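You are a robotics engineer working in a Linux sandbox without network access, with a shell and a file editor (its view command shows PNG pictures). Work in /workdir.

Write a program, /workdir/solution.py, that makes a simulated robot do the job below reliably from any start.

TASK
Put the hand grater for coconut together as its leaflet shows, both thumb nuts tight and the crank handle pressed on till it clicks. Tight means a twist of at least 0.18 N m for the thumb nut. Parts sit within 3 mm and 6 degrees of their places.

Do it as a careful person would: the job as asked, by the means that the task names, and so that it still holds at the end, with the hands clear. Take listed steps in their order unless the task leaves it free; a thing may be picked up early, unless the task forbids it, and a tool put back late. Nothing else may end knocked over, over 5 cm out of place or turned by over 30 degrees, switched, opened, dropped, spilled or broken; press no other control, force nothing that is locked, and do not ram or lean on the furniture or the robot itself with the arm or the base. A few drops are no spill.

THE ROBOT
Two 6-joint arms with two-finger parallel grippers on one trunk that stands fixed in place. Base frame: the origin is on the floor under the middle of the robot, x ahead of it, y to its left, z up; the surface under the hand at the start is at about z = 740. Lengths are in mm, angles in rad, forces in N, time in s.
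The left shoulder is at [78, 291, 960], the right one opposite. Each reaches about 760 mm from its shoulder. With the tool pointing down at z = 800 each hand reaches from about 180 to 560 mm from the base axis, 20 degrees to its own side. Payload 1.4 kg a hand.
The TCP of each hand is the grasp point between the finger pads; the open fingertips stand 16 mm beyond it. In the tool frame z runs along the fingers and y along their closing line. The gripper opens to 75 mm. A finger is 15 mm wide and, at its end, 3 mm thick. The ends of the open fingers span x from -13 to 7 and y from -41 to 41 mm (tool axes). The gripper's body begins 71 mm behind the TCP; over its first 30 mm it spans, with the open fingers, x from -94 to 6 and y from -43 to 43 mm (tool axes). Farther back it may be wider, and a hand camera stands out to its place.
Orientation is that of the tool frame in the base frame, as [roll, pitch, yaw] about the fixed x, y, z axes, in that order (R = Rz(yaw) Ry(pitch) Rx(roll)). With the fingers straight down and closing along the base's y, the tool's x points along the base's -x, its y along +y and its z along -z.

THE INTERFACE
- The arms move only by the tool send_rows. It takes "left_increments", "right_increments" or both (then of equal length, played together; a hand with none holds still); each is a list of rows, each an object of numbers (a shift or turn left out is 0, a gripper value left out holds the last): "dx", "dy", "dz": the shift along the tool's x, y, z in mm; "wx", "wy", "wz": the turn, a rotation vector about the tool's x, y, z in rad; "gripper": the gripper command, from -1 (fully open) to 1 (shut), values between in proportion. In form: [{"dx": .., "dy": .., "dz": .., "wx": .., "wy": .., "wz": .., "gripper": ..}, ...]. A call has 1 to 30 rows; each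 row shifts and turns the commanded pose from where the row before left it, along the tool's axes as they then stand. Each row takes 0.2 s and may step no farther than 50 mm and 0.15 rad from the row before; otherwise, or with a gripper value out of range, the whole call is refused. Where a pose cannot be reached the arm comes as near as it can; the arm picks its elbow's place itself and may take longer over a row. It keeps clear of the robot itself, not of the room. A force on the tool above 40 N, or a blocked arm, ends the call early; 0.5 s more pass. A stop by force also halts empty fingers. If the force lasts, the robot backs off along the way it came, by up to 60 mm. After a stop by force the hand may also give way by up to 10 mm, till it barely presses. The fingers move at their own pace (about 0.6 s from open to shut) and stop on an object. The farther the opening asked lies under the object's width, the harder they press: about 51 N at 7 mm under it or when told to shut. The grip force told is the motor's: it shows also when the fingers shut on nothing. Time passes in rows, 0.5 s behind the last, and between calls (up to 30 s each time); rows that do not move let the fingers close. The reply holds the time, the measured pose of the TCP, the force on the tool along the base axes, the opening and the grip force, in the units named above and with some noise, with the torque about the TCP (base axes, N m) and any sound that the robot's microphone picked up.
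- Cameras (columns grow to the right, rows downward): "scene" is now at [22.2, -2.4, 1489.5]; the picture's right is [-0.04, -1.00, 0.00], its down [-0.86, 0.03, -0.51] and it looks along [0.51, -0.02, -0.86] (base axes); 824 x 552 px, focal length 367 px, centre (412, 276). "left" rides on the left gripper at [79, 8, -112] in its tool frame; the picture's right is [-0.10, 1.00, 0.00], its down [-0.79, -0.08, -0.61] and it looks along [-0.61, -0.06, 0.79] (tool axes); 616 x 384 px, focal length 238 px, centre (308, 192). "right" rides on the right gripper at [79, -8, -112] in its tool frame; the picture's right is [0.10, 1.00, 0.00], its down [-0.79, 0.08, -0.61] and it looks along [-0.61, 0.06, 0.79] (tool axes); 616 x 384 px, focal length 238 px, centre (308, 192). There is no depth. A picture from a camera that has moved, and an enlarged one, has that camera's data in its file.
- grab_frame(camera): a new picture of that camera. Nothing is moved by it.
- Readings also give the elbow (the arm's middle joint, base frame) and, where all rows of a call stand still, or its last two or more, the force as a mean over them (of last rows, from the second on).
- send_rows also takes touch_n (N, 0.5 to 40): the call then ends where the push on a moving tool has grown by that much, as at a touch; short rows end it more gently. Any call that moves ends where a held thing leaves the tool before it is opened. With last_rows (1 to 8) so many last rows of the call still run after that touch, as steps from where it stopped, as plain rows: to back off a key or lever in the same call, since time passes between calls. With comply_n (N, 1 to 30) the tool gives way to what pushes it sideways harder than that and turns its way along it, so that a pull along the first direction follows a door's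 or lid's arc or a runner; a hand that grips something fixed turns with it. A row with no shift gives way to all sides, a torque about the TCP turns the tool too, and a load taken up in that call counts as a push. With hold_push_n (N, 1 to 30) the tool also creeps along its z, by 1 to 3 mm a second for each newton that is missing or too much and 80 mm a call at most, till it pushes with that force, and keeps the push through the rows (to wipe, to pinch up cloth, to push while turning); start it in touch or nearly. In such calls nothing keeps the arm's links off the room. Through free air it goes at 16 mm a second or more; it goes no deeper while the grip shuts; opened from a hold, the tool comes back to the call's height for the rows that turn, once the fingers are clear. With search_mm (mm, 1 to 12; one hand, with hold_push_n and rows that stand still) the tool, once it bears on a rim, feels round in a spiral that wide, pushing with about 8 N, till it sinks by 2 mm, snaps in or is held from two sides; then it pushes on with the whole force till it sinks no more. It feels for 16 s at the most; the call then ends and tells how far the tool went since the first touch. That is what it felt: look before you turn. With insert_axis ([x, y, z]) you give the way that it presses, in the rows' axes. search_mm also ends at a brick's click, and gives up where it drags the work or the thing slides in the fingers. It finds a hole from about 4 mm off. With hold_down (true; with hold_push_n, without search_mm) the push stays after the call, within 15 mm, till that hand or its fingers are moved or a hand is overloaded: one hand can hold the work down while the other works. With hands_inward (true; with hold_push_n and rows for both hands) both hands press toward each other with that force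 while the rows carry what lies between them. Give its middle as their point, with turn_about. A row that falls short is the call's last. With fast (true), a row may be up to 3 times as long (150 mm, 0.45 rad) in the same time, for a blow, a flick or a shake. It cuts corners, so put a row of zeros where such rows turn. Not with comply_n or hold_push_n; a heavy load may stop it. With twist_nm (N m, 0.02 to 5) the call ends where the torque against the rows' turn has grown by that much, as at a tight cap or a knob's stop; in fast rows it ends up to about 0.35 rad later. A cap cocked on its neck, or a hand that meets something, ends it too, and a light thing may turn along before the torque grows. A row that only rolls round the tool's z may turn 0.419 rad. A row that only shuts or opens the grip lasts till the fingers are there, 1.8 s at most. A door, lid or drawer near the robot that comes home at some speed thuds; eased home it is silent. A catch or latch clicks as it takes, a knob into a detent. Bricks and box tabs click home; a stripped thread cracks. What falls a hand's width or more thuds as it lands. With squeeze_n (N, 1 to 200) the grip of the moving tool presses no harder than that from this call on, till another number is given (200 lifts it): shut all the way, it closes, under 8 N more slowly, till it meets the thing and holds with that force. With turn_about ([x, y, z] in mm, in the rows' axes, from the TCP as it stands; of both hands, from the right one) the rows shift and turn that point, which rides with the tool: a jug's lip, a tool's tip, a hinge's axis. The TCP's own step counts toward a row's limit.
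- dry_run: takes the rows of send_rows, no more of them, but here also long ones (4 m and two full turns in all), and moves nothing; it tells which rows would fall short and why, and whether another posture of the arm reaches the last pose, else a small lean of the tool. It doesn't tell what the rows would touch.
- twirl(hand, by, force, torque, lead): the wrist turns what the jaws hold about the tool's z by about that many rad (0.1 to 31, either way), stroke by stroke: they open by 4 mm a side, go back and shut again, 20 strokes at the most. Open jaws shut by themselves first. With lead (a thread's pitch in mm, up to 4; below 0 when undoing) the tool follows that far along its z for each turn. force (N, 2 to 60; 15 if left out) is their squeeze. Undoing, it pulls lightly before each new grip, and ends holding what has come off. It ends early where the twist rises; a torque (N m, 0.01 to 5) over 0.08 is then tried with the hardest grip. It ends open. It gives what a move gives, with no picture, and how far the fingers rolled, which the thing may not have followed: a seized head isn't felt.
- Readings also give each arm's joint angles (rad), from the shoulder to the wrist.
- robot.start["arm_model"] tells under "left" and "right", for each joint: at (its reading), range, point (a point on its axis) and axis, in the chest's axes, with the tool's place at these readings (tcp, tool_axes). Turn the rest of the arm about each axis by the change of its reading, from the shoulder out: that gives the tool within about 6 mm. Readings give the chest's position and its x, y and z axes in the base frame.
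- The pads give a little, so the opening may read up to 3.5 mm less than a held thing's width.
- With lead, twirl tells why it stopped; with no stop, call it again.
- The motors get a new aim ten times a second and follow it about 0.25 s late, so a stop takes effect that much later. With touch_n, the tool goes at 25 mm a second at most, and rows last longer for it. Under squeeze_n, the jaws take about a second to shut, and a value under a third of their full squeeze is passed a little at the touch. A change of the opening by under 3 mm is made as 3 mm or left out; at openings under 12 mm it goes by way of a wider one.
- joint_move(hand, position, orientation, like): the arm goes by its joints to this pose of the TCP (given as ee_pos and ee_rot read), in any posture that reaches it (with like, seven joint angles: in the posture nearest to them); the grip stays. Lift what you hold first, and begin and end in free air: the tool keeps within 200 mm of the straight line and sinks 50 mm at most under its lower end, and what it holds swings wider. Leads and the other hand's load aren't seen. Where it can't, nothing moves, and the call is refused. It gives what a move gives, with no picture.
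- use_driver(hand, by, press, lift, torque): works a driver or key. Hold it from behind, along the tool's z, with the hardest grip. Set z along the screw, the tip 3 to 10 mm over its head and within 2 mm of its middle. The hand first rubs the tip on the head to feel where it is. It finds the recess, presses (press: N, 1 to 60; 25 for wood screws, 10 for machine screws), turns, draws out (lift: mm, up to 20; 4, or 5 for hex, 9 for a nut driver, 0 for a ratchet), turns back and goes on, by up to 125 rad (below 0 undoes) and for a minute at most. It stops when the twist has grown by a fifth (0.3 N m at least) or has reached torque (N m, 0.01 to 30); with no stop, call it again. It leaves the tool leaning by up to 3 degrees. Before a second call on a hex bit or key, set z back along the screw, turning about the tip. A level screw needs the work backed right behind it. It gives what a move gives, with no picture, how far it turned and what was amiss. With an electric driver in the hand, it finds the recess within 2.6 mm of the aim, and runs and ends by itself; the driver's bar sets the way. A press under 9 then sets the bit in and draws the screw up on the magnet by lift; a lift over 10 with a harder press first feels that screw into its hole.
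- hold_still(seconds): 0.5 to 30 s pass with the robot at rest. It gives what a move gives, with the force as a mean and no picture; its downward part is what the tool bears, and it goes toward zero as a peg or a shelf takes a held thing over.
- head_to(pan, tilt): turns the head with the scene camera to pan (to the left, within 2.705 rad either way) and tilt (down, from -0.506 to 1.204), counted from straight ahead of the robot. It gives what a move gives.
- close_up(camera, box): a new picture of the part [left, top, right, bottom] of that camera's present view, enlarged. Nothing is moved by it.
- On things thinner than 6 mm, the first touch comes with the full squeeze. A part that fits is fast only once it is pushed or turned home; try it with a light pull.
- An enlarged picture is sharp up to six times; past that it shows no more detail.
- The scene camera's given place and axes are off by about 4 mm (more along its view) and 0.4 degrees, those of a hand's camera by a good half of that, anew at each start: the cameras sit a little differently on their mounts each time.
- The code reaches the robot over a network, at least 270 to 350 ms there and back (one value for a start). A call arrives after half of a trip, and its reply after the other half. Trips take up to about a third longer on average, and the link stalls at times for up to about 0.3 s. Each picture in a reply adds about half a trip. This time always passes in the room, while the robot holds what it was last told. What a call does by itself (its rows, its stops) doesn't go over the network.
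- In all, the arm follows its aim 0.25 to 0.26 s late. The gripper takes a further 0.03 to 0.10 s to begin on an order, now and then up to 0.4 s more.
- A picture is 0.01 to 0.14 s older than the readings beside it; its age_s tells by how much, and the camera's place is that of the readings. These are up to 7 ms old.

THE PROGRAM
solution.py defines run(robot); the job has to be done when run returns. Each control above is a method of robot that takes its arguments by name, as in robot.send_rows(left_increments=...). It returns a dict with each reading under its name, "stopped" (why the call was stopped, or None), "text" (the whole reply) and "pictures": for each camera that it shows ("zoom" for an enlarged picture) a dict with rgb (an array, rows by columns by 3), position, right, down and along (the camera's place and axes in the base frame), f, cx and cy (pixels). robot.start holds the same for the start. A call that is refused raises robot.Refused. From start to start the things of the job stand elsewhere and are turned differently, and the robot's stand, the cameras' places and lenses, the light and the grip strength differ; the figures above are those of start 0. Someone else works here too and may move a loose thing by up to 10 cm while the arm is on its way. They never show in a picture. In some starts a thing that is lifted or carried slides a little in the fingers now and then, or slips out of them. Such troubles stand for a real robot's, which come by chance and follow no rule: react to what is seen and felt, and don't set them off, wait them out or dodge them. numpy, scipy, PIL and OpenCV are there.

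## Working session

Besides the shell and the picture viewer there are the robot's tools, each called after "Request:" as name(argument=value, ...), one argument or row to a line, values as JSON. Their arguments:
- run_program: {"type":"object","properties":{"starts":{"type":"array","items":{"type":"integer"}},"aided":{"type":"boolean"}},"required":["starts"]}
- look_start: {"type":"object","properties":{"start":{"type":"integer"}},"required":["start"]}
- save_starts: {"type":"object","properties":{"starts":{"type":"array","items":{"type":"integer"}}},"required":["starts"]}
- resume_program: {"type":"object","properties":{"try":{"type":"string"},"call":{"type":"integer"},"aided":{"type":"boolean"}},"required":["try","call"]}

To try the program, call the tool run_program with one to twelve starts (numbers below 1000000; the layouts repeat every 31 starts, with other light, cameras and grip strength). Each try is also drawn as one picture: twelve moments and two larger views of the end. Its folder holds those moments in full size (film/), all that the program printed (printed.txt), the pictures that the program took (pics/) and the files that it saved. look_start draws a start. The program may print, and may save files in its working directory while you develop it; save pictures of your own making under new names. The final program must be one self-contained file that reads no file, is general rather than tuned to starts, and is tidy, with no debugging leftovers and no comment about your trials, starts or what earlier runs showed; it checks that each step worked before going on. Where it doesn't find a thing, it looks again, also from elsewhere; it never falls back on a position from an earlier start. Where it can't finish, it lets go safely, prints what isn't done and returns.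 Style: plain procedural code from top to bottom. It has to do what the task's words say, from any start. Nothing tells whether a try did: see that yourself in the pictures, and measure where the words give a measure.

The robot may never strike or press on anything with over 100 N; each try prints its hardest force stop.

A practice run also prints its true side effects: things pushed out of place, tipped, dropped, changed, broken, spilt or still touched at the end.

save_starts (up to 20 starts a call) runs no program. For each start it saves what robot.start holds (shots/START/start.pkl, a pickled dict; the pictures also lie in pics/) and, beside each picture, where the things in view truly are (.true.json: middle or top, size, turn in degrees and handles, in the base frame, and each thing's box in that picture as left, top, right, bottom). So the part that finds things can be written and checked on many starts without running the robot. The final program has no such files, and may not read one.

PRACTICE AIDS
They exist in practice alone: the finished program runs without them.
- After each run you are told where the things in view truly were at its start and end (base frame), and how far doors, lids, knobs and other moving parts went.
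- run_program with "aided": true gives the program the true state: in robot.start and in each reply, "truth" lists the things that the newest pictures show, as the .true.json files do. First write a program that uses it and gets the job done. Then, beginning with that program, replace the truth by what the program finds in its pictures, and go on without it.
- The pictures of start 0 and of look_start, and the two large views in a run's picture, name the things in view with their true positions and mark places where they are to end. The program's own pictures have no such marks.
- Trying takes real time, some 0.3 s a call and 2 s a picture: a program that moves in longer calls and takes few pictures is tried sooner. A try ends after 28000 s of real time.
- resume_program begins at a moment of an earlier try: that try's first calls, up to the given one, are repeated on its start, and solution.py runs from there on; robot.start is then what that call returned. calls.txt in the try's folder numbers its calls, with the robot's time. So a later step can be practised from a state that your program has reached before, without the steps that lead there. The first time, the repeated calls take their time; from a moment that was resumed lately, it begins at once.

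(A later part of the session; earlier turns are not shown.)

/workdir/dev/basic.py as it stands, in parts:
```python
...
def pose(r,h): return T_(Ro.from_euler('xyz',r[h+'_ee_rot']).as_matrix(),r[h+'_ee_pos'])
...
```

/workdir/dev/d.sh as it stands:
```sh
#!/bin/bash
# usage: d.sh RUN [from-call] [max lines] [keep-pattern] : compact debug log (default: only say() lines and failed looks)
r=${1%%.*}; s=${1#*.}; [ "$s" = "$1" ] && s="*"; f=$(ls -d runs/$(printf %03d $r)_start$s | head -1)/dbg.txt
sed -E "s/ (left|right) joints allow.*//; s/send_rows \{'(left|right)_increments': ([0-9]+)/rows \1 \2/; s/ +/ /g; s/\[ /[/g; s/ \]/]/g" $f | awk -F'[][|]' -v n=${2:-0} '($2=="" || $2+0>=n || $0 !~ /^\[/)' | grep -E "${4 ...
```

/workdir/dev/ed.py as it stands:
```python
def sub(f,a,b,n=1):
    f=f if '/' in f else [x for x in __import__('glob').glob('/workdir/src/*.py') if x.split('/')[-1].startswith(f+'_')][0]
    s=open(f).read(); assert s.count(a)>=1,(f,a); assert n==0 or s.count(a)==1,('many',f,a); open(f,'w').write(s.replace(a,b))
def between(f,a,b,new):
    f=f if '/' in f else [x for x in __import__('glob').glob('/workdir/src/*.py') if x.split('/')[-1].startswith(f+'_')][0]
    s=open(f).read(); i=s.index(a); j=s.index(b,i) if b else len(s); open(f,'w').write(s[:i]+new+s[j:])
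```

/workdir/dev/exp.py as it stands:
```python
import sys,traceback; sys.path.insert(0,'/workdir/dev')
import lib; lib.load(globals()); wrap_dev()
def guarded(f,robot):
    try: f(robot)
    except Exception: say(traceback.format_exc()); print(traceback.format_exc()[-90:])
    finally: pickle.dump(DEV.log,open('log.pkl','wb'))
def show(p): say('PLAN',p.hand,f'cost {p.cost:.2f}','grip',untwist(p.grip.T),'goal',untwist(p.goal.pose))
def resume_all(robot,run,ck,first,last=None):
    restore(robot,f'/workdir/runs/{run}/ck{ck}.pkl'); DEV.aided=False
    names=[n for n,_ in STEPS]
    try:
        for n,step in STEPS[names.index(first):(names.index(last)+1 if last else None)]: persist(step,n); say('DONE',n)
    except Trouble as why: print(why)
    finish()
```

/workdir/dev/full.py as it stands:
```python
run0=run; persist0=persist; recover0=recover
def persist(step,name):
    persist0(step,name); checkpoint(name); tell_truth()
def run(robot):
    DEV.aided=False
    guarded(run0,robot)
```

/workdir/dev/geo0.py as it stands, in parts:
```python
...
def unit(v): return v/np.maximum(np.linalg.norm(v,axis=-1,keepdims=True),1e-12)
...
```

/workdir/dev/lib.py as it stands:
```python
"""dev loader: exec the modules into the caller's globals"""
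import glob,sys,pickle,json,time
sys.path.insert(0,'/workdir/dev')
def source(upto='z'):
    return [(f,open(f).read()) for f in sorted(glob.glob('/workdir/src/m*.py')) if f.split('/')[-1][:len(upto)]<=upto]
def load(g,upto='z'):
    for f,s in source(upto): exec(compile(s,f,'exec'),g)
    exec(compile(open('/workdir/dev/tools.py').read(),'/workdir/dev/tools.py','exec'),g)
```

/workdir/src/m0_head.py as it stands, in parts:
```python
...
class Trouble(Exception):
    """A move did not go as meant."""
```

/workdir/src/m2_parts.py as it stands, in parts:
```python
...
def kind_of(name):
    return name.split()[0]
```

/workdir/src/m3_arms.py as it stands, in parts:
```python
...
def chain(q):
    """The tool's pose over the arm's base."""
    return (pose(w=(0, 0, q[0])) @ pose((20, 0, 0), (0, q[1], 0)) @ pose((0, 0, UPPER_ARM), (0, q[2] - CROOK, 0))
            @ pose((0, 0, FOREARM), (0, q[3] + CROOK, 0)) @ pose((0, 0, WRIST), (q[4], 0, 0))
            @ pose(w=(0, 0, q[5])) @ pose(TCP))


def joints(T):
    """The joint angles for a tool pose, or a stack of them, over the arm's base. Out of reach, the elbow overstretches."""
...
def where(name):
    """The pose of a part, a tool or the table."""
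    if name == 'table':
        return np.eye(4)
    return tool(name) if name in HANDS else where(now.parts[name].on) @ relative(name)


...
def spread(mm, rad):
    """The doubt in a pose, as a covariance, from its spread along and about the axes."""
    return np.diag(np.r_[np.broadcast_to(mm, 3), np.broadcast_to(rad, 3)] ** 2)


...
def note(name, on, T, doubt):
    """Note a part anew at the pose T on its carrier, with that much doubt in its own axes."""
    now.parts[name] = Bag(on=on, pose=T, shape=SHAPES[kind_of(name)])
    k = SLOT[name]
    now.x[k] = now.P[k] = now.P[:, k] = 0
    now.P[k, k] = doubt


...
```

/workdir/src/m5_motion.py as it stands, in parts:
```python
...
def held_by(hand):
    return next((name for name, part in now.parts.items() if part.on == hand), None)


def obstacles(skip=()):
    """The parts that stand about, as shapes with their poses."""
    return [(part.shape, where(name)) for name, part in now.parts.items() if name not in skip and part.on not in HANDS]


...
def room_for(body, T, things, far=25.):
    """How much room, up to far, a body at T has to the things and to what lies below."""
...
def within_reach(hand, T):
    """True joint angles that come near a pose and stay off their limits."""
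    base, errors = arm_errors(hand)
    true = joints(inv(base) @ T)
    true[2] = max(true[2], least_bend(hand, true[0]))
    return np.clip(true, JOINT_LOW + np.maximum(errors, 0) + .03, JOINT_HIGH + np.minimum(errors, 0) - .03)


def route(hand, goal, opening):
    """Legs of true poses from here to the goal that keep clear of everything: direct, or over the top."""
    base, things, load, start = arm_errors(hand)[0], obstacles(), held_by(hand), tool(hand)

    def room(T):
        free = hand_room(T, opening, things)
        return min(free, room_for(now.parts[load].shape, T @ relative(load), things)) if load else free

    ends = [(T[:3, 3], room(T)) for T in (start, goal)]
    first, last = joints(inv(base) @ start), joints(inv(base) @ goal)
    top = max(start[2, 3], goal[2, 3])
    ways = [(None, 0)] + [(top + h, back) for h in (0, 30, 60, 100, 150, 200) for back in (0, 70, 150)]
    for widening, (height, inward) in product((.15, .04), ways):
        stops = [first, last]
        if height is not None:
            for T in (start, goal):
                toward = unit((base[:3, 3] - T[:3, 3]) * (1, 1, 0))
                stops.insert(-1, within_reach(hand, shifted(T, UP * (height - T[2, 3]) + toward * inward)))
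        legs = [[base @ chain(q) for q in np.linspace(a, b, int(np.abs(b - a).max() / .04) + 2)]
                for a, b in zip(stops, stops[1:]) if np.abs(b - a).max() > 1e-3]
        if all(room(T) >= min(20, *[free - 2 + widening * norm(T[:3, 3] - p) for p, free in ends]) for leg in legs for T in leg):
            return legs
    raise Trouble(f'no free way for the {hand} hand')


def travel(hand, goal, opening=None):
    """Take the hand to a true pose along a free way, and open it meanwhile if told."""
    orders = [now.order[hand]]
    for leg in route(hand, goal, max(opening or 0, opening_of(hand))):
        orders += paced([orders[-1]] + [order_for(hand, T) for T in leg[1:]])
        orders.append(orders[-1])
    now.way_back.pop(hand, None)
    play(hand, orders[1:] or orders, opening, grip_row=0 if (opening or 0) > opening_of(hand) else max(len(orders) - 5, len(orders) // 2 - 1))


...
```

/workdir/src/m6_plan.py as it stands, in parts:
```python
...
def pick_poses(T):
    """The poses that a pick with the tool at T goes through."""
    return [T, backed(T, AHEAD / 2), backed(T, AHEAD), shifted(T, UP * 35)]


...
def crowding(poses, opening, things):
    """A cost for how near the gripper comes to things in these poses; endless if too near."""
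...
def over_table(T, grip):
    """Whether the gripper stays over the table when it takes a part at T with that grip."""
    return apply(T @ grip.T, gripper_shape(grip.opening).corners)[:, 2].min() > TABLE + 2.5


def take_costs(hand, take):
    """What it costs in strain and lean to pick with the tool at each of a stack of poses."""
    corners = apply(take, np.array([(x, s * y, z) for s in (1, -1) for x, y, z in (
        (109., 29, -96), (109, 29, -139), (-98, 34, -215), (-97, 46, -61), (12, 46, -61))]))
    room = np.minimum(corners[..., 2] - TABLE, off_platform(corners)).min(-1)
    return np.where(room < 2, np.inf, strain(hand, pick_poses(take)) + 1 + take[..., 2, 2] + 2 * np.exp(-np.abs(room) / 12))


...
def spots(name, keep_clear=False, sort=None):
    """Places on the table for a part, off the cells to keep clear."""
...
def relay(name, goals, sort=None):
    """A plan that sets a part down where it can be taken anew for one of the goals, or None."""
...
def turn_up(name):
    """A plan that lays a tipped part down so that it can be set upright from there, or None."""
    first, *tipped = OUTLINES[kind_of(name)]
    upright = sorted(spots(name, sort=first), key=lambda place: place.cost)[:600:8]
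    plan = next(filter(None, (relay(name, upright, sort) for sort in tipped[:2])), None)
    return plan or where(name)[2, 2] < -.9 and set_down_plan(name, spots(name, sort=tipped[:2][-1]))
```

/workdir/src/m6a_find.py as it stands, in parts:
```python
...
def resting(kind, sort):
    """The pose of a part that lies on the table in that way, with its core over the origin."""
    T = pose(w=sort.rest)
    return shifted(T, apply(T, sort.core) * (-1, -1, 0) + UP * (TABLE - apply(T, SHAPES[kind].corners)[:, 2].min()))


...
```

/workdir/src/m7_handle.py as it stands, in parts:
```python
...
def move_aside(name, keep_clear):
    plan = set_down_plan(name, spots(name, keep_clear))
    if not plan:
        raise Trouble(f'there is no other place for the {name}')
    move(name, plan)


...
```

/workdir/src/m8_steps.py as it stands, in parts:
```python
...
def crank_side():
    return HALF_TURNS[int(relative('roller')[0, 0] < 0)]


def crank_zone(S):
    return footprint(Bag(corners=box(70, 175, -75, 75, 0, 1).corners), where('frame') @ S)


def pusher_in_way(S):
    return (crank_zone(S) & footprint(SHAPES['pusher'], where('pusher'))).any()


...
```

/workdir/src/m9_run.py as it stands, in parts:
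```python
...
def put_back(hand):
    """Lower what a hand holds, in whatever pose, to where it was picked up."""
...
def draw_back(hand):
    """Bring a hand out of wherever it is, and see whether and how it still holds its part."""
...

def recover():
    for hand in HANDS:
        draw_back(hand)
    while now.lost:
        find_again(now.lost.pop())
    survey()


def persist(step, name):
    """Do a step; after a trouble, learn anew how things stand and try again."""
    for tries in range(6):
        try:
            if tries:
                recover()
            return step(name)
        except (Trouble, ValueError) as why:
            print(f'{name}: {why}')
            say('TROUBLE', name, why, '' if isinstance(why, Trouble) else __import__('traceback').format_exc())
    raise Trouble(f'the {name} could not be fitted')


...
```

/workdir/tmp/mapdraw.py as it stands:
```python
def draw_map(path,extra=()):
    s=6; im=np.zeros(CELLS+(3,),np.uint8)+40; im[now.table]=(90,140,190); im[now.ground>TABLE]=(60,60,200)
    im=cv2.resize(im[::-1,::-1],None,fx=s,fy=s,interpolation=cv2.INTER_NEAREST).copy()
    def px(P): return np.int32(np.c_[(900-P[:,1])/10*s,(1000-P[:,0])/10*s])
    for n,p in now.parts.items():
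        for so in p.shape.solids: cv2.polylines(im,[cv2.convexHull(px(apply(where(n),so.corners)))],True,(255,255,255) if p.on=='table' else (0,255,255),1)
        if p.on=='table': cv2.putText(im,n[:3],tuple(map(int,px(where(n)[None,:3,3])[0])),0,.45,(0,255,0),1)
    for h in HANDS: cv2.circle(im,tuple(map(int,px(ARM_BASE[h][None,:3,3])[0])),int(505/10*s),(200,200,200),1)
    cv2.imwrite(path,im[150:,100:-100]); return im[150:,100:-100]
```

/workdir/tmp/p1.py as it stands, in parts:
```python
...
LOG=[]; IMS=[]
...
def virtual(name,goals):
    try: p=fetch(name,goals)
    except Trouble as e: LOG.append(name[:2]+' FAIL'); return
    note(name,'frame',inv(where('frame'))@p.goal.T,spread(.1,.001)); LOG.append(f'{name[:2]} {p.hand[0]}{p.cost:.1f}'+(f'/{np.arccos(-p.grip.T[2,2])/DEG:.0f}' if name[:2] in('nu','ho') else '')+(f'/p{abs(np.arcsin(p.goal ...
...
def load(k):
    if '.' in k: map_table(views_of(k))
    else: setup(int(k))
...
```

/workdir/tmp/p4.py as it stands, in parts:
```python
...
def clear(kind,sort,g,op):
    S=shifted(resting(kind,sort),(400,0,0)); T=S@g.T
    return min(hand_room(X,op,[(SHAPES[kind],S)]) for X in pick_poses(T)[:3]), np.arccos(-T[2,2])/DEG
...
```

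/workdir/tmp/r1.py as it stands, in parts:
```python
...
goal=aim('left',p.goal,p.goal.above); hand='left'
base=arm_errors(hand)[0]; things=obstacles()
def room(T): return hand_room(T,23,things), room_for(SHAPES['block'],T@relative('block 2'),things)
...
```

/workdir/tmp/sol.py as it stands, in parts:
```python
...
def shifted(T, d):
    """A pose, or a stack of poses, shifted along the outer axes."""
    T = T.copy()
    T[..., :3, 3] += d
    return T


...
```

```bash
cd /workdir; for s in 8 31 42; do grep -B6 -A3 -E "TROUBLE.*out of reach" runs/045_start$s/dbg.txt | sed -E 's/ (left|right) joints allow.*//' | cut -c1-330; echo; done
```

```text
[258|451] send_rows {'right_increments': 2} pos [371.6  14.9 820.2] F [0.7 0.6 0.2] M [ 0.02 -0.03  0.04] w 0.0 g 37.8 
[258|451] CHECKPOINT 258 frame
[258|451] TRUTH frame [438.0, 21.0, 812.0] -85.0 | pan [ 0.91 -1.08 36.  ] y179 t0 | block [-59.21   0.16 104.  ] y180 t0 | block [ 59.21  -0.16 104.  ] y180 t0
[258|451] DONE frame
[258|451] PLAN roller right 2.44 [ 3.93  0.   -0.52  3.11  0.   -0.41] [  0.     0.   100.     0.     0.41   3.11]
[259|454] send_rows {'right_increments': 15} pos [ 555.  -149.9  935.3] F [-0.2 -0.2  1. ] M [ 0.03 -0.02  0.04] w 69.6 g 0.0  right hand out of reach, approached as far as the arm can: row 11 (row 11: the arm can't take that pose from this posture; short by 16.0 mm and 0.017 rad)
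[259|454] TROUBLE roller the right arm stopped: out of reach 
[259|454] PLAN roller right 2.44 [ 3.93  0.   -0.52  3.11  0.   -0.41] [  0.     0.   100.     0.     0.41   3.11]
[260|456] send_rows {'right_increments': 4} pos [ 545.7 -212.5  861.9] F [-2.3 -1.  -0.9] M [0.01 0.02 0.04] w 69.6 g 0.1 
[261|456] look right ('roller',) ok=True f=447 1.4s corr 2.8mm 0.57deg rol 282/70/85/0.3 pus 318/62/100/0.8

[190|326] send_rows {'right_increments': 2} pos [418.7 -18.1 825.3] F [ 2.3  1.6 -0.9] M [-0.01  0.02  0.  ] w 0.0 g 39.6 
[190|326] CHECKPOINT 190 frame
[190|326] TRUTH frame [436.0, -15.0, 812.0] 98.0 | pan [-0.99  0.14 36.  ] y0 t0
[190|326] DONE frame
[190|326] PLAN block 1 left 0.83 [ -0.   -12.03  32.65   2.13   2.13  -0.19] [60.  0. 82.  0.  0.  0.]
[191|328] send_rows {'right_increments': 22} pos [435.4  -5.3 942.2] F [-2.3 -0.6 -1.4] M [0.01 0.   0.  ] w 0.0 g 39.4  right hand out of reach, approached as far as the arm can: row 4 (row 4: joint 4 at its end (1 is at the shoulder); short by 7.0 mm and 0.017 rad)
[191|328] TROUBLE block 1 the right arm stopped: out of reach 
[191|328] PLAN block 1 left 0.83 [ -0.   -12.03  32.65   2.13   2.13  -0.19] [60.  0. 82.  0.  0.  0.]
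[192|332] send_rows {'right_increments': 18} pos [ 194.2 -465.5 1008.8] F [ 0.2 -0.4  1.4] M [-0.01 -0.01 -0.03] w 0.0 g 39.3 
[193|336] send_rows {'left_increments': 13} pos [324.4 133.6 897.5] F [-0.2 -0.4  0.3] M [0.01 0.03 0.04] w 42.6 g 0.0 

[410|845] send_rows {'left_increments': 12} pos [ 345.  -185.9  766.8] F [-0.4 -0.1  0.1] M [0.01 0.   0.01] w 42.0 g 0.1 
[411|846] send_rows {'left_increments': 1, 'squeeze_n': 200} pos [ 344.9 -185.9  766.7] F [-0.1 -0.1  0. ] M [0.01 0.   0.  ] w 25.6 g 53.9 
[412|848] hold_still {'seconds': 0.5} 
[413|849] send_rows {'left_increments': 3} pos [ 343.7 -185.2  797.2] F [-1.1  1.2 -0.8] M [-0.02 -0.01  0.01] w 25.6 g 53.2 
[414|849] look left ('nut 2',) ok=True f=724 1.5s corr 0.5mm 0.12deg nut2 49/82/100/0.8
[415|853] send_rows {'left_increments': 20} pos [228.8 192.4 936.7] F [ 0.2 -0.9  0.6] M [0.04 0.   0.01] w 25.6 g 53.6  left hand out of reach, approached as far as the arm can: row 14 (row 14: the arm would meet the robot's body; short by 8.0 mm and 0.017 rad)
[415|853] TROUBLE nut 2 the left arm stopped: out of reach 
[416|855] hold_still {'seconds': 0.8} 
[417|855] look left ('nut 2',) ok=True f=724 1.6s corr 1.4mm 0.52deg fra 345/79/100/1.3 hop 185/83/95/1.0 pan 163/76/74/1.5 rol 23/83/61/0.8 cra 25/79/96/2.1 blo1 21/80/29/0.3 nut2 48/72/100/0.5
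[417|855] PLAN nut 2 left 0.41 [-1.33  2.35 23.    1.34  2.31 -0.35] [ 60.    55.   137.     0.     0.    -0.79]
```

```bash
cd /workdir; for s in 7 8 32 37; do echo == $s; grep -B3 -A9 -E "TROUBLE.*does not find" runs/045_start$s/dbg.txt | grep -vE "send_rows|hold_still" | cut -c1-200; done; echo == 34; grep -E "pan (before|after)|^\[[0-9|]+\] pan |nudge|TROUBLE" runs/045_start34/dbg.txt | cut -c1-200
```

```text
== 7
[77|118] look left ('block 1',) ok=True f=721 1.8s corr 1.9mm 0.49deg pan 327/79/100/0.7 rol 184/77/67/1.3 blo1 349/79/100/0.5 blo2 122/83/98/0.9 nut2 56/79/48/0.9
[79|120] look left ('block 1',) ok=False f=720 1.4s corr 1.0mm 0.18deg pan 204/73/100/0.9 rol 49/81/31/0.9 blo1 363/14/0/3.2! blo2 100/81/100/0.6
[79|120] TROUBLE pan the left camera does not find the block 1 
[84|131] look left ('block 1',) ok=False f=721 1.5s corr 4.1mm 0.78deg fra 52/73/63/1.1 pan 393/82/100/3.3 rol 171/58/75/1.5 blo1 193/13/0/1.8! blo2 25/76/96/2.0 nut2 27/44/81/0.3!
[86|135] look left ('block 1',) ok=False f=721 1.6s corr 2.1mm 0.55deg pan 199/85/100/0.4 rol 73/75/48/0.8 blo1 263/11/0/2.8! blo2 300/77/64/0.8 nut2 33/80/76/0.7
[88|137] look left () ok=True f=238 1.1s corr 0.4mm 0.30deg fra 134/81/99/0.8 hop 329/77/92/1.2 pan 87/86/100/0.9 rol 81/61/91/0.3 cra 30/83/90/0.4 blo2 99/75/61/0.4 nut1 19/77/58/0.1 nut2 23/84/57/0.
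== 8
[156|268] look left ('block 2',) ok=True f=724 1.3s corr 0.5mm 0.20deg fra 28/81/100/0.3 blo2 422/80/100/0.7
[158|270] look left ('block 2',) ok=False f=721 1.8s corr 0.5mm 0.23deg fra 130/76/82/0.6 cra 25/74/72/0.8 blo2 392/17/0/1.4! nut1 31/78/84/1.2
[158|270] TROUBLE block 2 the left camera does not find the block 2 
[163|281] look left ('block 2',) ok=False f=720 3.1s corr 0.4mm 0.34deg blo2 192/22/0/2.7!
[165|286] look left ('block 2',) ok=False f=721 1.4s corr 0.0mm 0.02deg blo2 260/19/0/1.5!
[167|288] look left () ok=True f=238 1.4s corr 0.8mm 0.29deg fra 109/79/100/0.4 hop 181/69/91/6.0! pan 37/73/89/0.1 rol 35/73/86/0.2 pus 76/74/99/1.2 cra 56/74/100/1.0 nut1 25/76/80/0.6 nut2 20/80/85/
== 32
[234|383] nudge left 1.2707996697473734 [  0.   -40.82  19.55  -1.87   1.87   0.59]
[236|386] look left ('pan', 'frame') ok=False f=337 1.5s corr 1.9mm 0.26deg fra 490/80/82/0.9 hop 240/78/84/1.1 pan 206/57/83/1.0! pus 172/76/95/0.9 blo1 88/76/39/1.4 blo2 15/75/0/2.0!
[236|386] TROUBLE frame the left camera does not find the pan 
[242|402] look right ('pan',) ok=True f=720 1.8s corr 2.8mm 0.60deg fra 458/75/91/1.2 hop 63/75/78/0.7 pan 305/66/98/0.4 blo1 301/80/97/1.4 blo2 120/78/98/2.9
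[242|402] nudge left 1.288164132566527 [  0.   -40.82  19.55  -1.87   1.87   0.59]
== 37
[324|560] look left ('hopper',) ok=True f=653 1.3s corr 2.8mm 0.52deg hop 695/70/88/1.8
[326|562] look left ('hopper',) ok=False f=472 1.5s corr 0.8mm 0.07deg hop 758/20/40/3.2!
[326|562] TROUBLE hopper the left camera does not find the hopper 
[332|571] look left ('hopper',) ok=False f=622 1.4s corr 1.5mm 0.10deg hop 763/32/44/4.4!
[334|578] look left ('hopper',) ok=False f=720 1.4s corr 0.3mm 0.02deg hop 846/23/45/3.8!
== 34
[105|144] nudge right 0.8839036274945169 [ 0.    9.73 19.86  1.93  1.93 -0.52]
[109|154] pan before [ 0.12 47.84 20.92  2.66  0.26 -0.18]
[111|158] pan [-0.16 47.94 21.33  2.69  0.15 -0.04] friction 2.0 tip [-0.67 15.38 18.  ]
[113|163] pan [-0.89 18.52 20.66  2.14 -0.01 -0.2 ] friction 1.4 tip [-1.03 13.95 18.03]
[115|167] pan [ 0.53 -3.98 17.97 -0.82 -0.04 -0.09] friction 1.4 tip [-1.92  6.81 17.67]
[117|172] pan [-0.7   3.31 17.94 -0.04 -0.    0.26] friction 1.4 tip [-3.22 10.79 17.79]
[119|176] pan [ 0.68 -0.58 17.92 -0.05  0.01  0.16] friction 1.2 tip [-2.36  9.64 17.72]
[122|182] pan after [ 0.8  -1.44 17.73 -0.36  0.    0.18]
[288|471] nudge right 1.3542737321290417 [ 0.   40.82 19.55  1.87  1.87 -0.59]
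[292|479] pan before [ 2.37 -1.28 18.02  0.09  0.02  0.48]
[294|483] pan [ 2.49 -1.5  17.98  0.06  0.01  0.49] friction 2.0 tip [-1.26 43.47 18.44]
[296|487] pan [-3.08  1.02 17.94 -0.02 -0.01  0.05] friction 1.4 tip [-1.47 44.24 18.68]
[298|492] pan [-1.14  0.64 17.94 -0.04 -0.02 -0.15] friction 1.7 tip [-1.58 44.39 18.77]
[300|496] pan [ 0.97  0.5  17.95 -0.03 -0.02 -0.31] friction 1.6 tip [ 1.28 44.7  18.85]
[303|500] pan after [ 0.29  2.29 17.88 -0.07 -0.03 -0.52]
[304|502] TROUBLE frame the pan is not in the middle 
[307|506] nudge right 1.323078894279487 [ 0.   40.82 19.55  1.87  1.87 -0.59]
[311|512] pan before [ 0.91  3.16 17.85 -0.07  0.07 -0.05]
[313|516] pan [ 1.11  3.29 17.88  0.01  0.06 -0.11] friction 2.0 tip [-1.68 41.41 18.57]
[315|520] pan [-1.62 -0.38 18.07  0.09 -0.03  0.21] friction 1.8 tip [-1.41 39.14 18.11]
[317|524] pan [ 1.1   1.39 18.1   0.14 -0.01  0.68] friction 1.4 tip [-1.53 38.35 17.95]
[319|528] pan [ 0.08  0.61 18.09  0.13  0.    0.77] friction 1.6 tip [-1.02 38.53 18.02]
[322|532] pan after [ 1.08 -0.53 17.97  0.    0.    0.32]
```

```bash
cd /workdir; for f in runs/0{37,43,44,45}_start*/dbg.txt; do grep -B5 "STOP.*left the tool" $f | grep -E "send_rows|PLAN|MOVE" | sed -E "s/ (left|right) joints allow.*//; s/F \[.*w /w /; s/; the commanded.*//" | tail -3 | sed "s|^|${f:5:12} |" | cut -c1-170; done; echo; for s in 7 8 17 31 32 34 37 42 46; do grep -E "\] stroke .* True True" runs/045_start$s/dbg.txt | sed "s/^/$s /"; done
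```

```text
037_start1/d [178|311] send_rows {'left_increments': 3} pos [276.5 193.7 812.2] w 24.0 g 0.0 
037_start1/d [181|314] send_rows {'left_increments': 1} pos [277.3 194.3 812.3] w the measured one
043_start3/d [205|350] send_rows {'right_increments': 3} pos [ 500.3 -293.   809.5] w 24.0 g 0.1 
043_start3/d [208|354] send_rows {'right_increments': 1} pos [ 500.6 -294.2  810.1] w the measured one
044_start10/ [104|159] send_rows {'left_increments': 1} pos [401.9 310.8 784.2] w 12.2 g 0.1 
044_start10/ [105|161] send_rows {'left_increments': 4} pos [394.5 307.3 815.2] w 12.2 g 0.0 
044_start10/ [107|165] send_rows {'left_increments': 14} pos [425.4 332.6 821.9] w the measured one
045_start17/ [535|1198] send_rows {'right_increments': 1, 'squeeze_n': 200} pos [261.9 -93.  811.4] w 28.7 g 57.2 
045_start17/ [537|1201] send_rows {'right_increments': 3} pos [259.2 -95.3 842.8] w 28.7 g 57.2 
045_start17/ [539|1203] send_rows {'right_increments': 13} pos [269.6 -89.4 961.5] w the measured one
045_start42/ [118|186] send_rows {'left_increments': 3} pos [309.6   8.9 803.5] w 23.9 g 0.1 
045_start42/ [121|189] send_rows {'left_increments': 1} pos [310.6   7.5 804.7] w the measured one

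7 [489|1006] stroke 2186 7 True True 131.4969262882198 [-0.07, -0.11, -0.05]
7 [590|1305] stroke 2184 12 True True 130.60528197392534 [-0.01, 0.03, -0.11]
8 [461|961] stroke 2188 16 True True 131.41803569334058 [0.13, 0.06, -0.1]
8 [537|1221] stroke 2192 21 True True 130.99015217067335 [0.24, -0.06, 0.0]
17 [350|734] stroke 2203 6 True True 131.14469141873462 [0.1, 0.0, 0.04]
17 [453|1055] stroke 2204 6 True True 131.22680313706485 [-0.02, 0.16, 0.06]
31 [391|821] stroke 2191 17 True True 130.9912681545627 [0.31, -0.02, -0.01]
31 [500|1125] stroke 2177 15 True True 131.1096416574793 [-0.03, 0.04, -0.06]
32 [376|768] stroke 2200 6 True True 131.3562841957787 [0.18, 0.08, -0.07]
32 [482|1083] stroke 2193 14 True True 131.7385318944314 [-0.05, -0.06, -0.04]
34 [480|931] stroke 2186 11 True True 131.44089871818676 [0.19, -0.23, -0.03]
34 [587|1235] stroke 2184 11 True True 131.1204813912923 [0.05, 0.04, -0.04]
37 [449|902] stroke 2192 13 True True 131.03008558490876 [0.16, 0.03, -0.09]
37 [546|1204] stroke 2184 11 True True 130.92050196846208 [0.03, -0.02, -0.05]
42 [400|821] stroke 2189 12 True True 131.77024269088088 [0.03, 0.19, -0.04]
42 [486|1094] stroke 2189 15 True True 131.01844636478506 [0.02, 0.01, -0.04]
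46 [447|943] stroke 2178 11 True True 131.25614071799475 [0.05, -0.02, -0.18]
46 [527|1206] stroke 2181 10 True True 131.91243669259666 [0.09, -0.08, -0.03]
```

```bash
cd /workdir; python - <<'E'
import sys; sys.path.insert(0,'dev')
from ed import *
between('m5',"    ends = [(T[:3, 3], room(T)) for T in (start, goal)]","def travel(",'''    def legs_by(*stops):
        stops = [joints(inv(base) @ start), *stops, joints(inv(base) @ goal)]
        return [[base @ chain(q) for q in np.linspace(a, b, int(np.abs(b - a).max() / .04) + 2)]
                for a, b in zip(stops, stops[1:]) if np.abs(b - a).max() > 1e-3]

    def over(T, height, inward):
        return within_reach(hand, shifted(T, UP * (height - T[2, 3]) + unit((base[:3, 3] - T[:3, 3]) * (1, 1, 0)) * inward))

    def spare(legs, widening):
        """The room to spare along a way. What is asked for widens with the distance from its ends."""
        return (room(T) - min(20, *[free - 2 + widening * norm(T[:3, 3] - p) for p, free in ends]) for leg in legs for T in leg)

    ends, top = [(T[:3, 3], room(T)) for T in (start, goal)], max(start[2, 3], goal[2, 3])
    ways = [legs_by()] + [legs_by(over(start, top + h, inward), over(goal, top + h, inward))
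                          for h in (0, 30, 60, 100, 150, 200) for inward in (0, 35, 70, 150)]
    for widening, legs in product((.15, .04), ways):
        if all(mm >= 0 for mm in spare(legs, widening)):
            return legs
    legs = max(ways, key=lambda legs: min(spare(legs, .04)))
    if min(spare(legs, .04)) < -6:
        raise Trouble(f'no free way for the {hand} hand')
    return legs


''')
sub('m9','''def recover():
    for hand in HANDS:
        draw_back(hand)
''','''def recover(afresh):
    for hand in HANDS:
        draw_back(hand)
        if afresh and held_by(hand):
            now.failed.append((hand, now.picked_at[hand]))
            put_back(hand)
''')
sub('m9','''    """Do a step; after a trouble, learn anew how things stand and try again."""
    for tries in range(6):
        try:
            if tries:
                recover()
''','''    """Do a step; after a trouble, learn anew how things stand and try again, every third time with a new grip."""
    for tries in range(8):
        try:
            if tries:
                recover(tries % 3 == 0)
''')
E
sed -n '/^def route/,/^def travel/p' src/m5_motion.py; cat >> tmp/r1.py <<'E'
t=time.time(); legs=route('left',goal,23); print(time.time()-t,[(np.round(l[-1][:3,3]),min(min(room(T)) for T in l)) for l in legs])
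E
python tmp/r1.py | tail -1; cat dev/mk.sh; ls runs/045_start31/ck*
```

```text
def route(hand, goal, opening):
    """Legs of true poses from here to the goal that keep clear of everything: direct, or over the top."""
    base, things, load, start = arm_errors(hand)[0], obstacles(), held_by(hand), tool(hand)

    def room(T):
        free = hand_room(T, opening, things)
        return min(free, room_for(now.parts[load].shape, T @ relative(load), things)) if load else free

    def legs_by(*stops):
        stops = [joints(inv(base) @ start), *stops, joints(inv(base) @ goal)]
        return [[base @ chain(q) for q in np.linspace(a, b, int(np.abs(b - a).max() / .04) + 2)]
                for a, b in zip(stops, stops[1:]) if np.abs(b - a).max() > 1e-3]

    def over(T, height, inward):
        return within_reach(hand, shifted(T, UP * (height - T[2, 3]) + unit((base[:3, 3] - T[:3, 3]) * (1, 1, 0)) * inward))

    def spare(legs, widening):
        """The room to spare along a way. What is asked for widens with the distance from its ends."""
        return (room(T) - min(20, *[free - 2 + widening * norm(T[:3, 3] - p) for p, free in ends]) for leg in legs for T in leg)

    ends, top = [(T[:3, 3], room(T)) for T in (start, goal)], max(start[2, 3], goal[2, 3])
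    ways = [legs_by()] + [legs_by(over(start, top + h, inward), over(goal, top + h, inward))
                          for h in (0, 30, 60, 100, 150, 200) for inward in (0, 35, 70, 150)]
    for widening, legs in product((.15, .04), ways):
        if all(mm >= 0 for mm in spare(legs, widening)):
            return legs
    legs = max(ways, key=lambda legs: min(spare(legs, .04)))
    if min(spare(legs, .04)) < -6:
        raise Trouble(f'no free way for the {hand} hand')
    return legs


def travel(hand, goal, opening=None):
1.4166569709777832 [(array([ 313., -180.,  952.]), np.float64(5.412775793392257)), (array([455.,  27., 952.]), 25.0), (array([484.,   7., 922.]), np.float64(21.999999999999773))]
#!/bin/bash
# mk.sh RUN.START CK FIRST [LAST] : solution.py = resume stub
r=${1%%.*}; s=${1#*.}
cat > /workdir/solution.py <<X
exec(open('/workdir/dev/exp.py').read())
exec(open('/workdir/dev/full.py').read())
def run(robot): guarded(lambda r: resume_all(r,'$(printf %03d $r)_start$s',$2,'$3',$( [ -n "$4" ] && echo "'$4'" || echo None)),robot)
X
runs/045_start31/ck109.pkl
runs/045_start31/ck190.pkl
runs/045_start31/ck218.pkl
runs/045_start31/ck247.pkl
runs/045_start31/ck280.pkl
runs/045_start31/ck311.pkl
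runs/045_start31/ck393.pkl
runs/045_start31/ck502.pkl
runs/045_start31/ck543.pkl
runs/045_start31/ck56.pkl
runs/045_start31/ck573.pkl
```

```bash
cd /workdir; cat > solution.py <<'E'
exec(open('/workdir/dev/exp.py').read())
exec(open('/workdir/dev/full.py').read())
restore0=restore
def restore(robot,path):
    restore0(robot,path); f=now.parts['frame']; f.pose=shifted(f.pose,(10,-75,0))@pose(w=(0,0,.3))
def run(robot):
    if robot.start['time']<110: guarded(lambda r: resume_all(r,'045_start31',56,'pan','pan'),robot)
    else: guarded(lambda r: resume_all(r,'045_start31',109,'frame','block 1'),robot)
E
grep CHECKPOINT runs/045_start31/dbg.txt | head -3
```

```text
[56|68] CHECKPOINT 56 parts
[109|178] CHECKPOINT 109 pan
[190|326] CHECKPOINT 190 frame
```

Request:
resume_program(
  try="045_start31",
  call=56,
  aided=true,
)

```text
start 31: the program ran to its end; ended at 269 s after 92 calls; force stops 0; side effects: none; picture: runs/046_start31/film.png
truly, at the start (base frame, mm): grater frame middle [530.0, -22.0, 812.0], turned 92.0 degrees; catch pan middle [368.0, 225.0, 758.0], turned -90.0 degrees; bearing block middle [275.0, 215.0, 762.0], turned -5.0 degrees; bearing block middle [325.0, 140.0, 762.0], turned 84.0 degrees; pinned roller middle [394.0, 20.0, 763.0], turned 180.0 degrees; feed hopper middle [523.0, 172.0, 765.0], turned -88.0 degrees; wooden pusher middle [318.0, -29.0, 781.0], turned 83.0 degrees; crank handle middle [378.0, -194.0, 753.0], turned 6.0 degrees; thumb nut middle [497.0, -185.0, 754.0], turned -178.0 degrees; thumb nut middle [604.0, -232.0, 754.0], turned -161.0 degrees; flour box middle [363.0, -460.0, 760.0], turned 0.0 degrees; coconut milk brick middle [343.0, -370.0, 758.0], turned 2.0 degrees; brown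 carton left bottom flap middle [343.0, -615.0, 749.0], turned to 0.0 degrees (shut 90.0, open 0.0); pandan paste box middle [438.0, -365.0, 757.0], turned -87.0 degrees; brown carton front bottom flap middle [339.0, -650.0, 742.0], turned to 0.0 degrees (shut 90.0, open 0.0); brown carton left wall middle [433.0, -615.0, 749.0], turned to 2.0 degrees (shut 90.0, open 0.0)
truly, at the end (base frame, mm): grater frame middle [530.0, -22.0, 812.0], turned 92.0 degrees; catch pan middle [530.0, -22.0, 776.0], turned -88.0 degrees; bearing block middle [275.0, 215.0, 762.0], turned -5.0 degrees; bearing block middle [325.0, 140.0, 762.0], turned 84.0 degrees; pinned roller middle [394.0, 20.0, 763.0], turned 180.0 degrees; feed hopper middle [523.0, 172.0, 765.0], turned -88.0 degrees; wooden pusher middle [318.0, -29.0, 781.0], turned 83.0 degrees; crank handle middle [378.0, -194.0, 753.0], turned 6.0 degrees; thumb nut middle [497.0, -185.0, 754.0], turned -178.0 degrees; thumb nut middle [604.0, -232.0, 754.0], turned -161.0 degrees; flour box middle [363.0, -460.0, 760.0], turned 0.0 degrees; coconut milk brick middle [343.0, -370.0, 758.0], turned 2.0 degrees; brown carton left bottom flap middle [343.0, -615.0, 749.0], turned to 0.0 degrees (shut 90.0, open 0.0); brown carton front bottom flap middle [339.0, -650.0, 742.0], turned to 0.0 degrees (shut 90.0, open 0.0); pandan paste box middle [438.0, -365.0, 757.0], turned -87.0 degrees; brown carton left wall middle [433.0, -615.0, 749.0], turned to 2.0 degrees (shut 90.0, open 0.0)
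truly, parts that move: brown carton left bottom flap turns from 90 (shut) to 0 (open) degrees: 0 at the start, 0 to 0 on the way, 0 at the end; brown carton front bottom flap turns from 90 (shut) to 0 (open) degrees: 0 at the start, 0 to 0 on the way, 0 at the end; brown carton left wall turns from 90 (shut) to 0 (open) degrees: 2 at the start, 2 to 2 on the way, 2 at the end; brown carton left top flap turns from 90 (shut) to 0 (open) degrees: 0 at the start, 0 to 0 on the way, 0 at the end
pan: the left camera does not find the frame
```

```bash
cd /workdir; dev/d.sh 46.31 0 40 "TROUBLE|PLAN|sight|confirm|view|DONE|look.*frame|pan (bef|aft)" | cut -c1-170
```

```text
[56|68] PLAN pan left 2.69 [23.73 63.7 28. 3.03 0. -0.81] [0. 53.18 25.14 -0.14 0. -0.]
[71|99] look left ('pan', 'frame') ok=False f=372 1.7s corr 1.7mm 0.28deg fra 431/35/48/3.1! pan 508/72/100/0.6 cra 150/79/95/0.8 nut1 20/79/100/0.4
[71|99] TROUBLE pan the left camera does not find the frame 
[77|116] look right ('frame',) ok=False f=488 2.1s corr 2.0mm 0.45deg fra 796/31/45/2.4! hop 112/69/9/0.4! rol 111/69/65/0.3 pus 15/86/100/0.8 cra 60/76/82/0.6 nut1 36/81
[79|123] look right ('frame',) ok=False f=456 2.3s corr 0.7mm 0.21deg fra 822/27/49/1.4! rol 43/86/100/0.2 pus 30/81/100/0.8 cra 101/83/86/1.4 nut1 19/84/84/0.6
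[82|131] sighting frame 0.81 [520. -30. 1.68] [0. 0. 0.]
[83|131] sighting frame 0 [520. -30. -3.04] [0. 0. 0.]
[86|140] confirm frame 0.76
[86|140] view right missing [] unsure []
[96|158] PLAN pan left 1.35 [1.88 63.7 28.32 3.09 0. -0.55] [0. 36.35 27.51 -0.14 0. -0.]
[111|187] look left ('pan', 'frame') ok=True f=370 2.1s corr 3.5mm 0.50deg fra 291/68/99/0.8 pan 478/60/100/3.1 rol 84/79/67/0.7 pus 106/70/100/1.1 cra 52/77/94/1.6
[113|191] look left ('pan', 'frame') ok=True f=369 1.9s corr 1.0mm 0.22deg fra 272/67/98/1.0 pan 478/61/100/1.9 rol 92/85/59/0.6 pus 104/72/100/1.7 cra 55/83/96/1.1
[115|195] look left ('pan', 'frame') ok=True f=369 1.8s corr 0.4mm 0.02deg fra 285/71/100/1.0 pan 461/61/97/0.5 rol 97/85/55/1.5 pus 91/71/100/1.5 cra 50/82/98/1.4
[117|199] look left ('pan', 'frame') ok=True f=370 2.1s corr 0.7mm 0.25deg fra 335/69/97/1.1 pan 433/64/100/0.6 rol 125/82/69/0.9 pus 21/78/100/0.3 cra 46/82/98/0.6
[119|203] look left ('pan', 'frame') ok=True f=328 1.8s corr 0.6mm 0.10deg fra 380/67/99/0.9 pan 311/66/99/0.4 rol 120/77/76/0.9 pus 151/73/99/0.8 cra 29/80/90/0.4
[121|208] look left ('pan', 'frame') ok=True f=305 1.9s corr 0.8mm 0.14deg fra 345/69/99/0.7 pan 201/68/100/0.5 rol 132/78/72/0.6 pus 179/71/95/1.3 cra 17/83/100/0.3
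[123|212] look left ('pan', 'frame') ok=True f=305 2.3s corr 0.7mm 0.05deg fra 205/74/100/1.2 pan 152/66/99/0.5 rol 128/80/88/1.2 pus 112/64/99/0.5 cra 12/86/100/0.4
[127|217] look left ('pan', 'frame') ok=True f=305 1.5s corr 0.6mm 0.12deg fra 439/68/99/3.6 pan 184/66/99/1.4 rol 124/78/94/1.4 pus 170/73/97/1.2 cra 31/72/87/0.8
[130|230] look right ('pan', 'frame') ok=True f=332 1.3s corr 1.7mm 0.30deg fra 302/80/89/1.3 hop 272/74/98/1.8 pan 337/67/82/0.9 rol 65/79/92/1.1 nut1 46/79/100/1.6 nut2
[132|234] look right ('pan', 'frame') ok=True f=324 1.4s corr 0.5mm 0.06deg fra 281/82/84/0.5 hop 162/82/75/1.4 pan 334/69/82/0.6 rol 48/77/75/0.5 nut2 46/83/100/1.0
[132|234] pan before [2.51 36.41 20.81 3.53 0.25 -1.06]
[134|238] look right ('pan', 'frame') ok=True f=317 1.8s corr 0.9mm 0.15deg fra 267/81/84/0.6 hop 161/82/75/0.9 pan 318/65/80/1.5 rol 58/78/74/0.9 nut1 21/82/100/0.5 nut2
[136|243] look right ('pan', 'frame') ok=True f=238 1.5s corr 1.2mm 0.11deg fra 479/72/94/1.9 hop 148/79/74/3.9 pan 292/64/58/1.5 nut1 34/80/100/1.6 nut2 56/83/100/1.1
[138|247] look right ('pan', 'frame') ok=True f=238 1.4s corr 1.3mm 0.18deg fra 321/73/99/0.7 hop 32/85/16/0.4 pan 326/63/81/1.9
[140|252] look right ('pan', 'frame') ok=True f=238 1.7s corr 0.8mm 0.22deg fra 377/78/99/1.4 hop 36/84/28/0.8 pan 266/64/99/2.0 nut2 15/84/93/0.4
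[143|257] look right ('pan', 'frame') ok=True f=238 1.3s corr 0.9mm 0.20deg fra 396/78/97/0.8 hop 50/86/46/0.9 pan 287/66/93/1.6 nut1 30/77/100/1.5 nut2 26/83/96/0.7
[143|257] pan after [-0.27 -0.18 17.84 -0.05 0.02 -0.66]
[144|259] DONE pan
```

Request:
resume_program(
  try="045_start31",
  call=109,
  aided=true,
)

```text
start 31: the program ran to its end; ended at 559 s after 171 calls; force stops 0; side effects: none; picture: runs/047_start31/film.png
truly, at the start (base frame, mm): grater frame middle [530.0, -22.0, 812.0], turned 92.0 degrees; catch pan middle [368.0, 225.0, 758.0], turned -90.0 degrees; bearing block middle [275.0, 215.0, 762.0], turned -5.0 degrees; bearing block middle [325.0, 140.0, 762.0], turned 84.0 degrees; pinned roller middle [394.0, 20.0, 763.0], turned 180.0 degrees; feed hopper middle [523.0, 172.0, 765.0], turned -88.0 degrees; wooden pusher middle [318.0, -29.0, 781.0], turned 83.0 degrees; crank handle middle [378.0, -194.0, 753.0], turned 6.0 degrees; thumb nut middle [497.0, -185.0, 754.0], turned -178.0 degrees; thumb nut middle [604.0, -232.0, 754.0], turned -161.0 degrees; flour box middle [363.0, -460.0, 760.0], turned 0.0 degrees; coconut milk brick middle [343.0, -370.0, 758.0], turned 2.0 degrees; brown carton left bottom flap middle [343.0, -615.0, 749.0], turned to 0.0 degrees (shut 90.0, open 0.0); pandan paste box middle [438.0, -365.0, 757.0], turned -87.0 degrees; brown carton front bottom flap middle [339.0, -650.0, 742.0], turned to 0.0 degrees (shut 90.0, open 0.0); brown carton left wall middle [433.0, -615.0, 749.0], turned to 2.0 degrees (shut 90.0, open 0.0)
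truly, at the end (base frame, mm): grater frame middle [441.0, -51.0, 812.0], turned 85.0 degrees; catch pan middle [439.0, -51.0, 776.0], turned 85.0 degrees; bearing block middle [275.0, 215.0, 762.0], turned -5.0 degrees; bearing block middle [435.0, -111.0, 844.0], turned 85.0 degrees; pinned roller middle [380.0, 188.0, 763.0], turned -170.0 degrees; feed hopper middle [523.0, 172.0, 765.0], turned -88.0 degrees; wooden pusher middle [403.0, -274.0, 781.0], turned 0.0 degrees; crank handle middle [304.0, -232.0, 753.0], turned -52.0 degrees; thumb nut middle [497.0, -185.0, 754.0], turned -178.0 degrees; thumb nut middle [604.0, -232.0, 754.0], turned -161.0 degrees; flour box middle [363.0, -460.0, 760.0], turned 0.0 degrees; coconut milk brick middle [343.0, -370.0, 758.0], turned 2.0 degrees; brown carton left bottom flap middle [343.0, -615.0, 749.0], turned to 0.0 degrees (shut 90.0, open 0.0); brown carton front bottom flap middle [339.0, -650.0, 742.0], turned to 0.0 degrees (shut 90.0, open 0.0); pandan paste box middle [438.0, -365.0, 757.0], turned -87.0 degrees; brown carton left wall middle [433.0, -615.0, 749.0], turned to 2.0 degrees (shut 90.0, open 0.0)
truly, parts that move: brown carton left bottom flap turns from 90 (shut) to 0 (open) degrees: 0 at the start, 0 to 0 on the way, 0 at the end; brown carton front bottom flap turns from 90 (shut) to 0 (open) degrees: 0 at the start, 0 to 0 on the way, 0 at the end; brown carton left wall turns from 90 (shut) to 0 (open) degrees: 2 at the start, 2 to 2 on the way, 2 at the end; brown carton left top flap turns from 90 (shut) to 0 (open) degrees: 0 at the start, 0 to 0 on the way, 0 at the end
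frame: the right camera does not find the frame
```

```bash
cd /workdir; cat > tmp/p2.py <<'E'
"""python tmp/p2.py K,K kind,kind : tipped parts in the virtual planner"""
import sys,copy
__name__='x'; exec(open('/workdir/tmp/p1.py').read())
rng=np.random.default_rng(int(sys.argv[3]) if sys.argv[3:] else 0)
def snap(): return {n:Bag(**vars(p)) for n,p in now.parts.items()},now.ground.copy()
def unsnap(s): now.parts={n:Bag(**vars(p)) for n,p in s[0].items()}; now.ground=s[1].copy()
GO={'block':block_goals,'nut':nut_goals,'crank':crank_goals,'pusher':pusher_goals}
def trial(n):
    kind=kind_of(n); s=snap()
    for i,sort in enumerate(OUTLINES[kind]):
        if i==0 and kind!='crank': continue
        for _ in range(50):
            T=shifted(pose(w=UP*rng.uniform(0,7))@resting(kind,sort),(s[0][n].pose[:3,3]+rng.normal(0,15,3))*(1,1,0))
            if room_for(SHAPES[kind],shifted(T,UP*5),obstacles([n]))>3: break
        note(n,'table',T,spread(.1,.001)); LOG.clear(); t0=time.time(); virtual(n,GO[kind]); print(k,n,i,np.round(T[:2,3]),*LOG,'%.0fs'%(time.time()-t0),flush=True); unsnap(s)
for k in sys.argv[1].split(','):
    load(k)
    for n,step in STEPS[1:]:
        if kind_of(n) in sys.argv[2].split(',') and not n.endswith('1'): trial(n)
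        if 'nut' in n: virtual(n,nut_goals)
        elif n=='crank':
            if pusher_in_way(crank_side()): move_aside('pusher', crank_zone(crank_side()))
            virtual(n,crank_goals)
        else: step(n)
E
timeout 560 python tmp/p2.py 0,3,5,9 block,nut,crank,pusher > tmp/o1.txt 2>&1 & timeout 560 python tmp/p2.py 10,12,14,17 block,nut,crank,pusher > tmp/o2.txt 2>&1; wait; cat tmp/o1.txt tmp/o2.txt | sort -k2,2 -k3,4 -s | cut -c1-120
```

```text
0 block 2 1 [337. 146.] (blo l5) bl l2.3 3s
3 block 2 1 [ 461. -212.] (pus r2) (blo r7) bl r2.1 9s
5 block 2 1 [319.  87.] (blo l7) bl l2.1 3s
10 block 2 1 [327. 170.] (blo l5) bl l1.9 7s
0 block 2 2 [323. 165.] bl FAIL 52s
3 block 2 2 [ 472. -239.] bl FAIL 36s
5 block 2 2 [278.  77.] (blo l8) (blo l4) bl l0.9 6s
10 block 2 2 [313. 189.] bl FAIL 156s
0 block 2 3 [306. 131.] bl FAIL 59s
3 block 2 3 [ 481. -239.] bl FAIL 42s
10 block 2 3 [296. 155.] bl FAIL 167s
0 crank 0 [ 354. -163.] cr r1.2 0s
3 crank 0 [ 367. -213.] cr r1.3 0s
0 crank 1 [ 350. -166.] cr r1.5 0s
3 crank 1 [ 367. -243.] (cra r2) cr r1.3 2s
0 nut 2 1 [ 585. -245.] nu FAIL 53s
3 nut 2 1 [ 585. -341.] (nut r4) nu r0.9/15 2s
10 nut 2 1 [541.  63.] nu FAIL 119s
0 nut 2 2 [ 582. -221.] nu FAIL 53s
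3 nut 2 2 [ 592. -354.] nu FAIL 38s
0 nut 2 3 [ 624. -241.] nu FAIL 61s
3 nut 2 3 [ 554. -361.] nu FAIL 39s
3 pusher 1 [ 406. -399.] pu r2.2 0s
0 pusher 1 [347. 238.] pu l2.9 0s
3 pusher 2 [ 405. -337.] (pus r4) pu r2.3 2s
0 pusher 2 [383. 238.] pu r3.3 0s
```

```bash
cd /workdir; cat > tmp/p3.py <<'E'
import sys
__name__='x'; exec(open('/workdir/tmp/p1.py').read())
k,n,i,x,y,a=sys.argv[1],sys.argv[2],int(sys.argv[3]),*map(float,sys.argv[4:7])
GO={'block':block_goals,'nut':nut_goals,'crank':crank_goals,'pusher':pusher_goals}
load(k)
for m,step in STEPS[1:]:
    if m==n: break
    if 'nut' in m: virtual(m,nut_goals)
    elif m=='crank': virtual(m,crank_goals)
    else: step(m)
kind=kind_of(n); sort=OUTLINES[kind][i]
note(n,'table',shifted(pose(w=UP*a)@resting(kind,sort),(x,y,0)),spread(.1,.001))
draw_map('tmp/a.png')
grips=GRIPS[kind]; things=obstacles([n])
take=where(n)@np.array([g.T for g in grips]); c=np.array([take_costs(h,take) for h in HANDS])
print('takeable now:',[(g,round(c[:,g].min(),1),round(crowding(pick_poses(take[g])[:3],grips[g].opening,things+[(SHAPES[kind],where(n))]),1)) for g in range(len(grips)) if np.isfinite(c[:,g].min())])
for j,s in enumerate(OUTLINES[kind]):
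    S=resting(kind,s); print(j,'spots',len(spots(n,sort=s)),'over table:',[(g,int(np.arccos(-(S@grips[g].T)[2,2])/DEG)) for g in range(len(grips)) if over_table(S,grips[g])])
t=time.time(); print('relay usual',relay(n,GO[kind](),OUTLINES[kind][0]),time.time()-t)
t=time.time(); print('turn_up',bool(turn_up(n)),time.time()-t)
E
python tmp/p3.py 0 "block 2" 2 323 165 1 | sed 's/np.float64//g' | cut -c1-900
```

```text
takeable now: [(34, (0.0), inf), (35, (0.9), inf), (45, (0.0), (0.1)), (89, (0.0), inf), (90, (0.0), inf), (100, (0.6), inf), (125, (1.2), inf)]
0 spots 5190 over table: [(1, 50), (2, 40), (3, 29), (4, 19), (5, 10), (6, 0), (7, 10), (8, 19), (9, 29), (10, 40), (14, 50), (15, 40), (16, 29), (17, 19), (18, 10), (19, 0), (20, 10), (21, 19), (22, 29), (23, 40), (35, 50), (36, 40), (37, 40), (41, 50), (42, 40), (43, 40), (51, 50), (52, 40), (53, 29), (54, 19), (55, 10), (56, 0), (57, 10), (58, 19), (59, 29), (60, 40), (64, 50), (65, 40), (66, 29), (67, 19), (68, 10), (69, 0), (70, 10), (71, 19), (72, 29), (73, 40), (85, 50), (86, 40), (87, 40), (91, 50), (92, 40), (93, 40), (102, 40), (103, 29), (104, 19), (105, 10), (106, 0), (107, 10), (108, 19), (109, 29), (110, 40), (115, 40), (116, 29), (117, 19), (118, 10), (119, 0), (120, 10), (121, 19), (122, 29), (123, 40)]
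1 spots 4992 over table: [(0, 30), (1, 40), (23, 50), (24, 40), (25, 30), (28, 50), (29, 40), (30, 40), (46, 0), (49, 0)]
2 spots 4392 over table: [(34, 0), (35, 40), (43, 50), (44, 40), (45, 0)]
3 spots 5190 over table: [(26, 50), (27, 40), (28, 39), (30, 49), (31, 39), (32, 40), (76, 49), (77, 39), (78, 40), (80, 50), (81, 40), (82, 39)]
relay usual None 1.3012895584106445
turn_up True 3.0623226165771484
```

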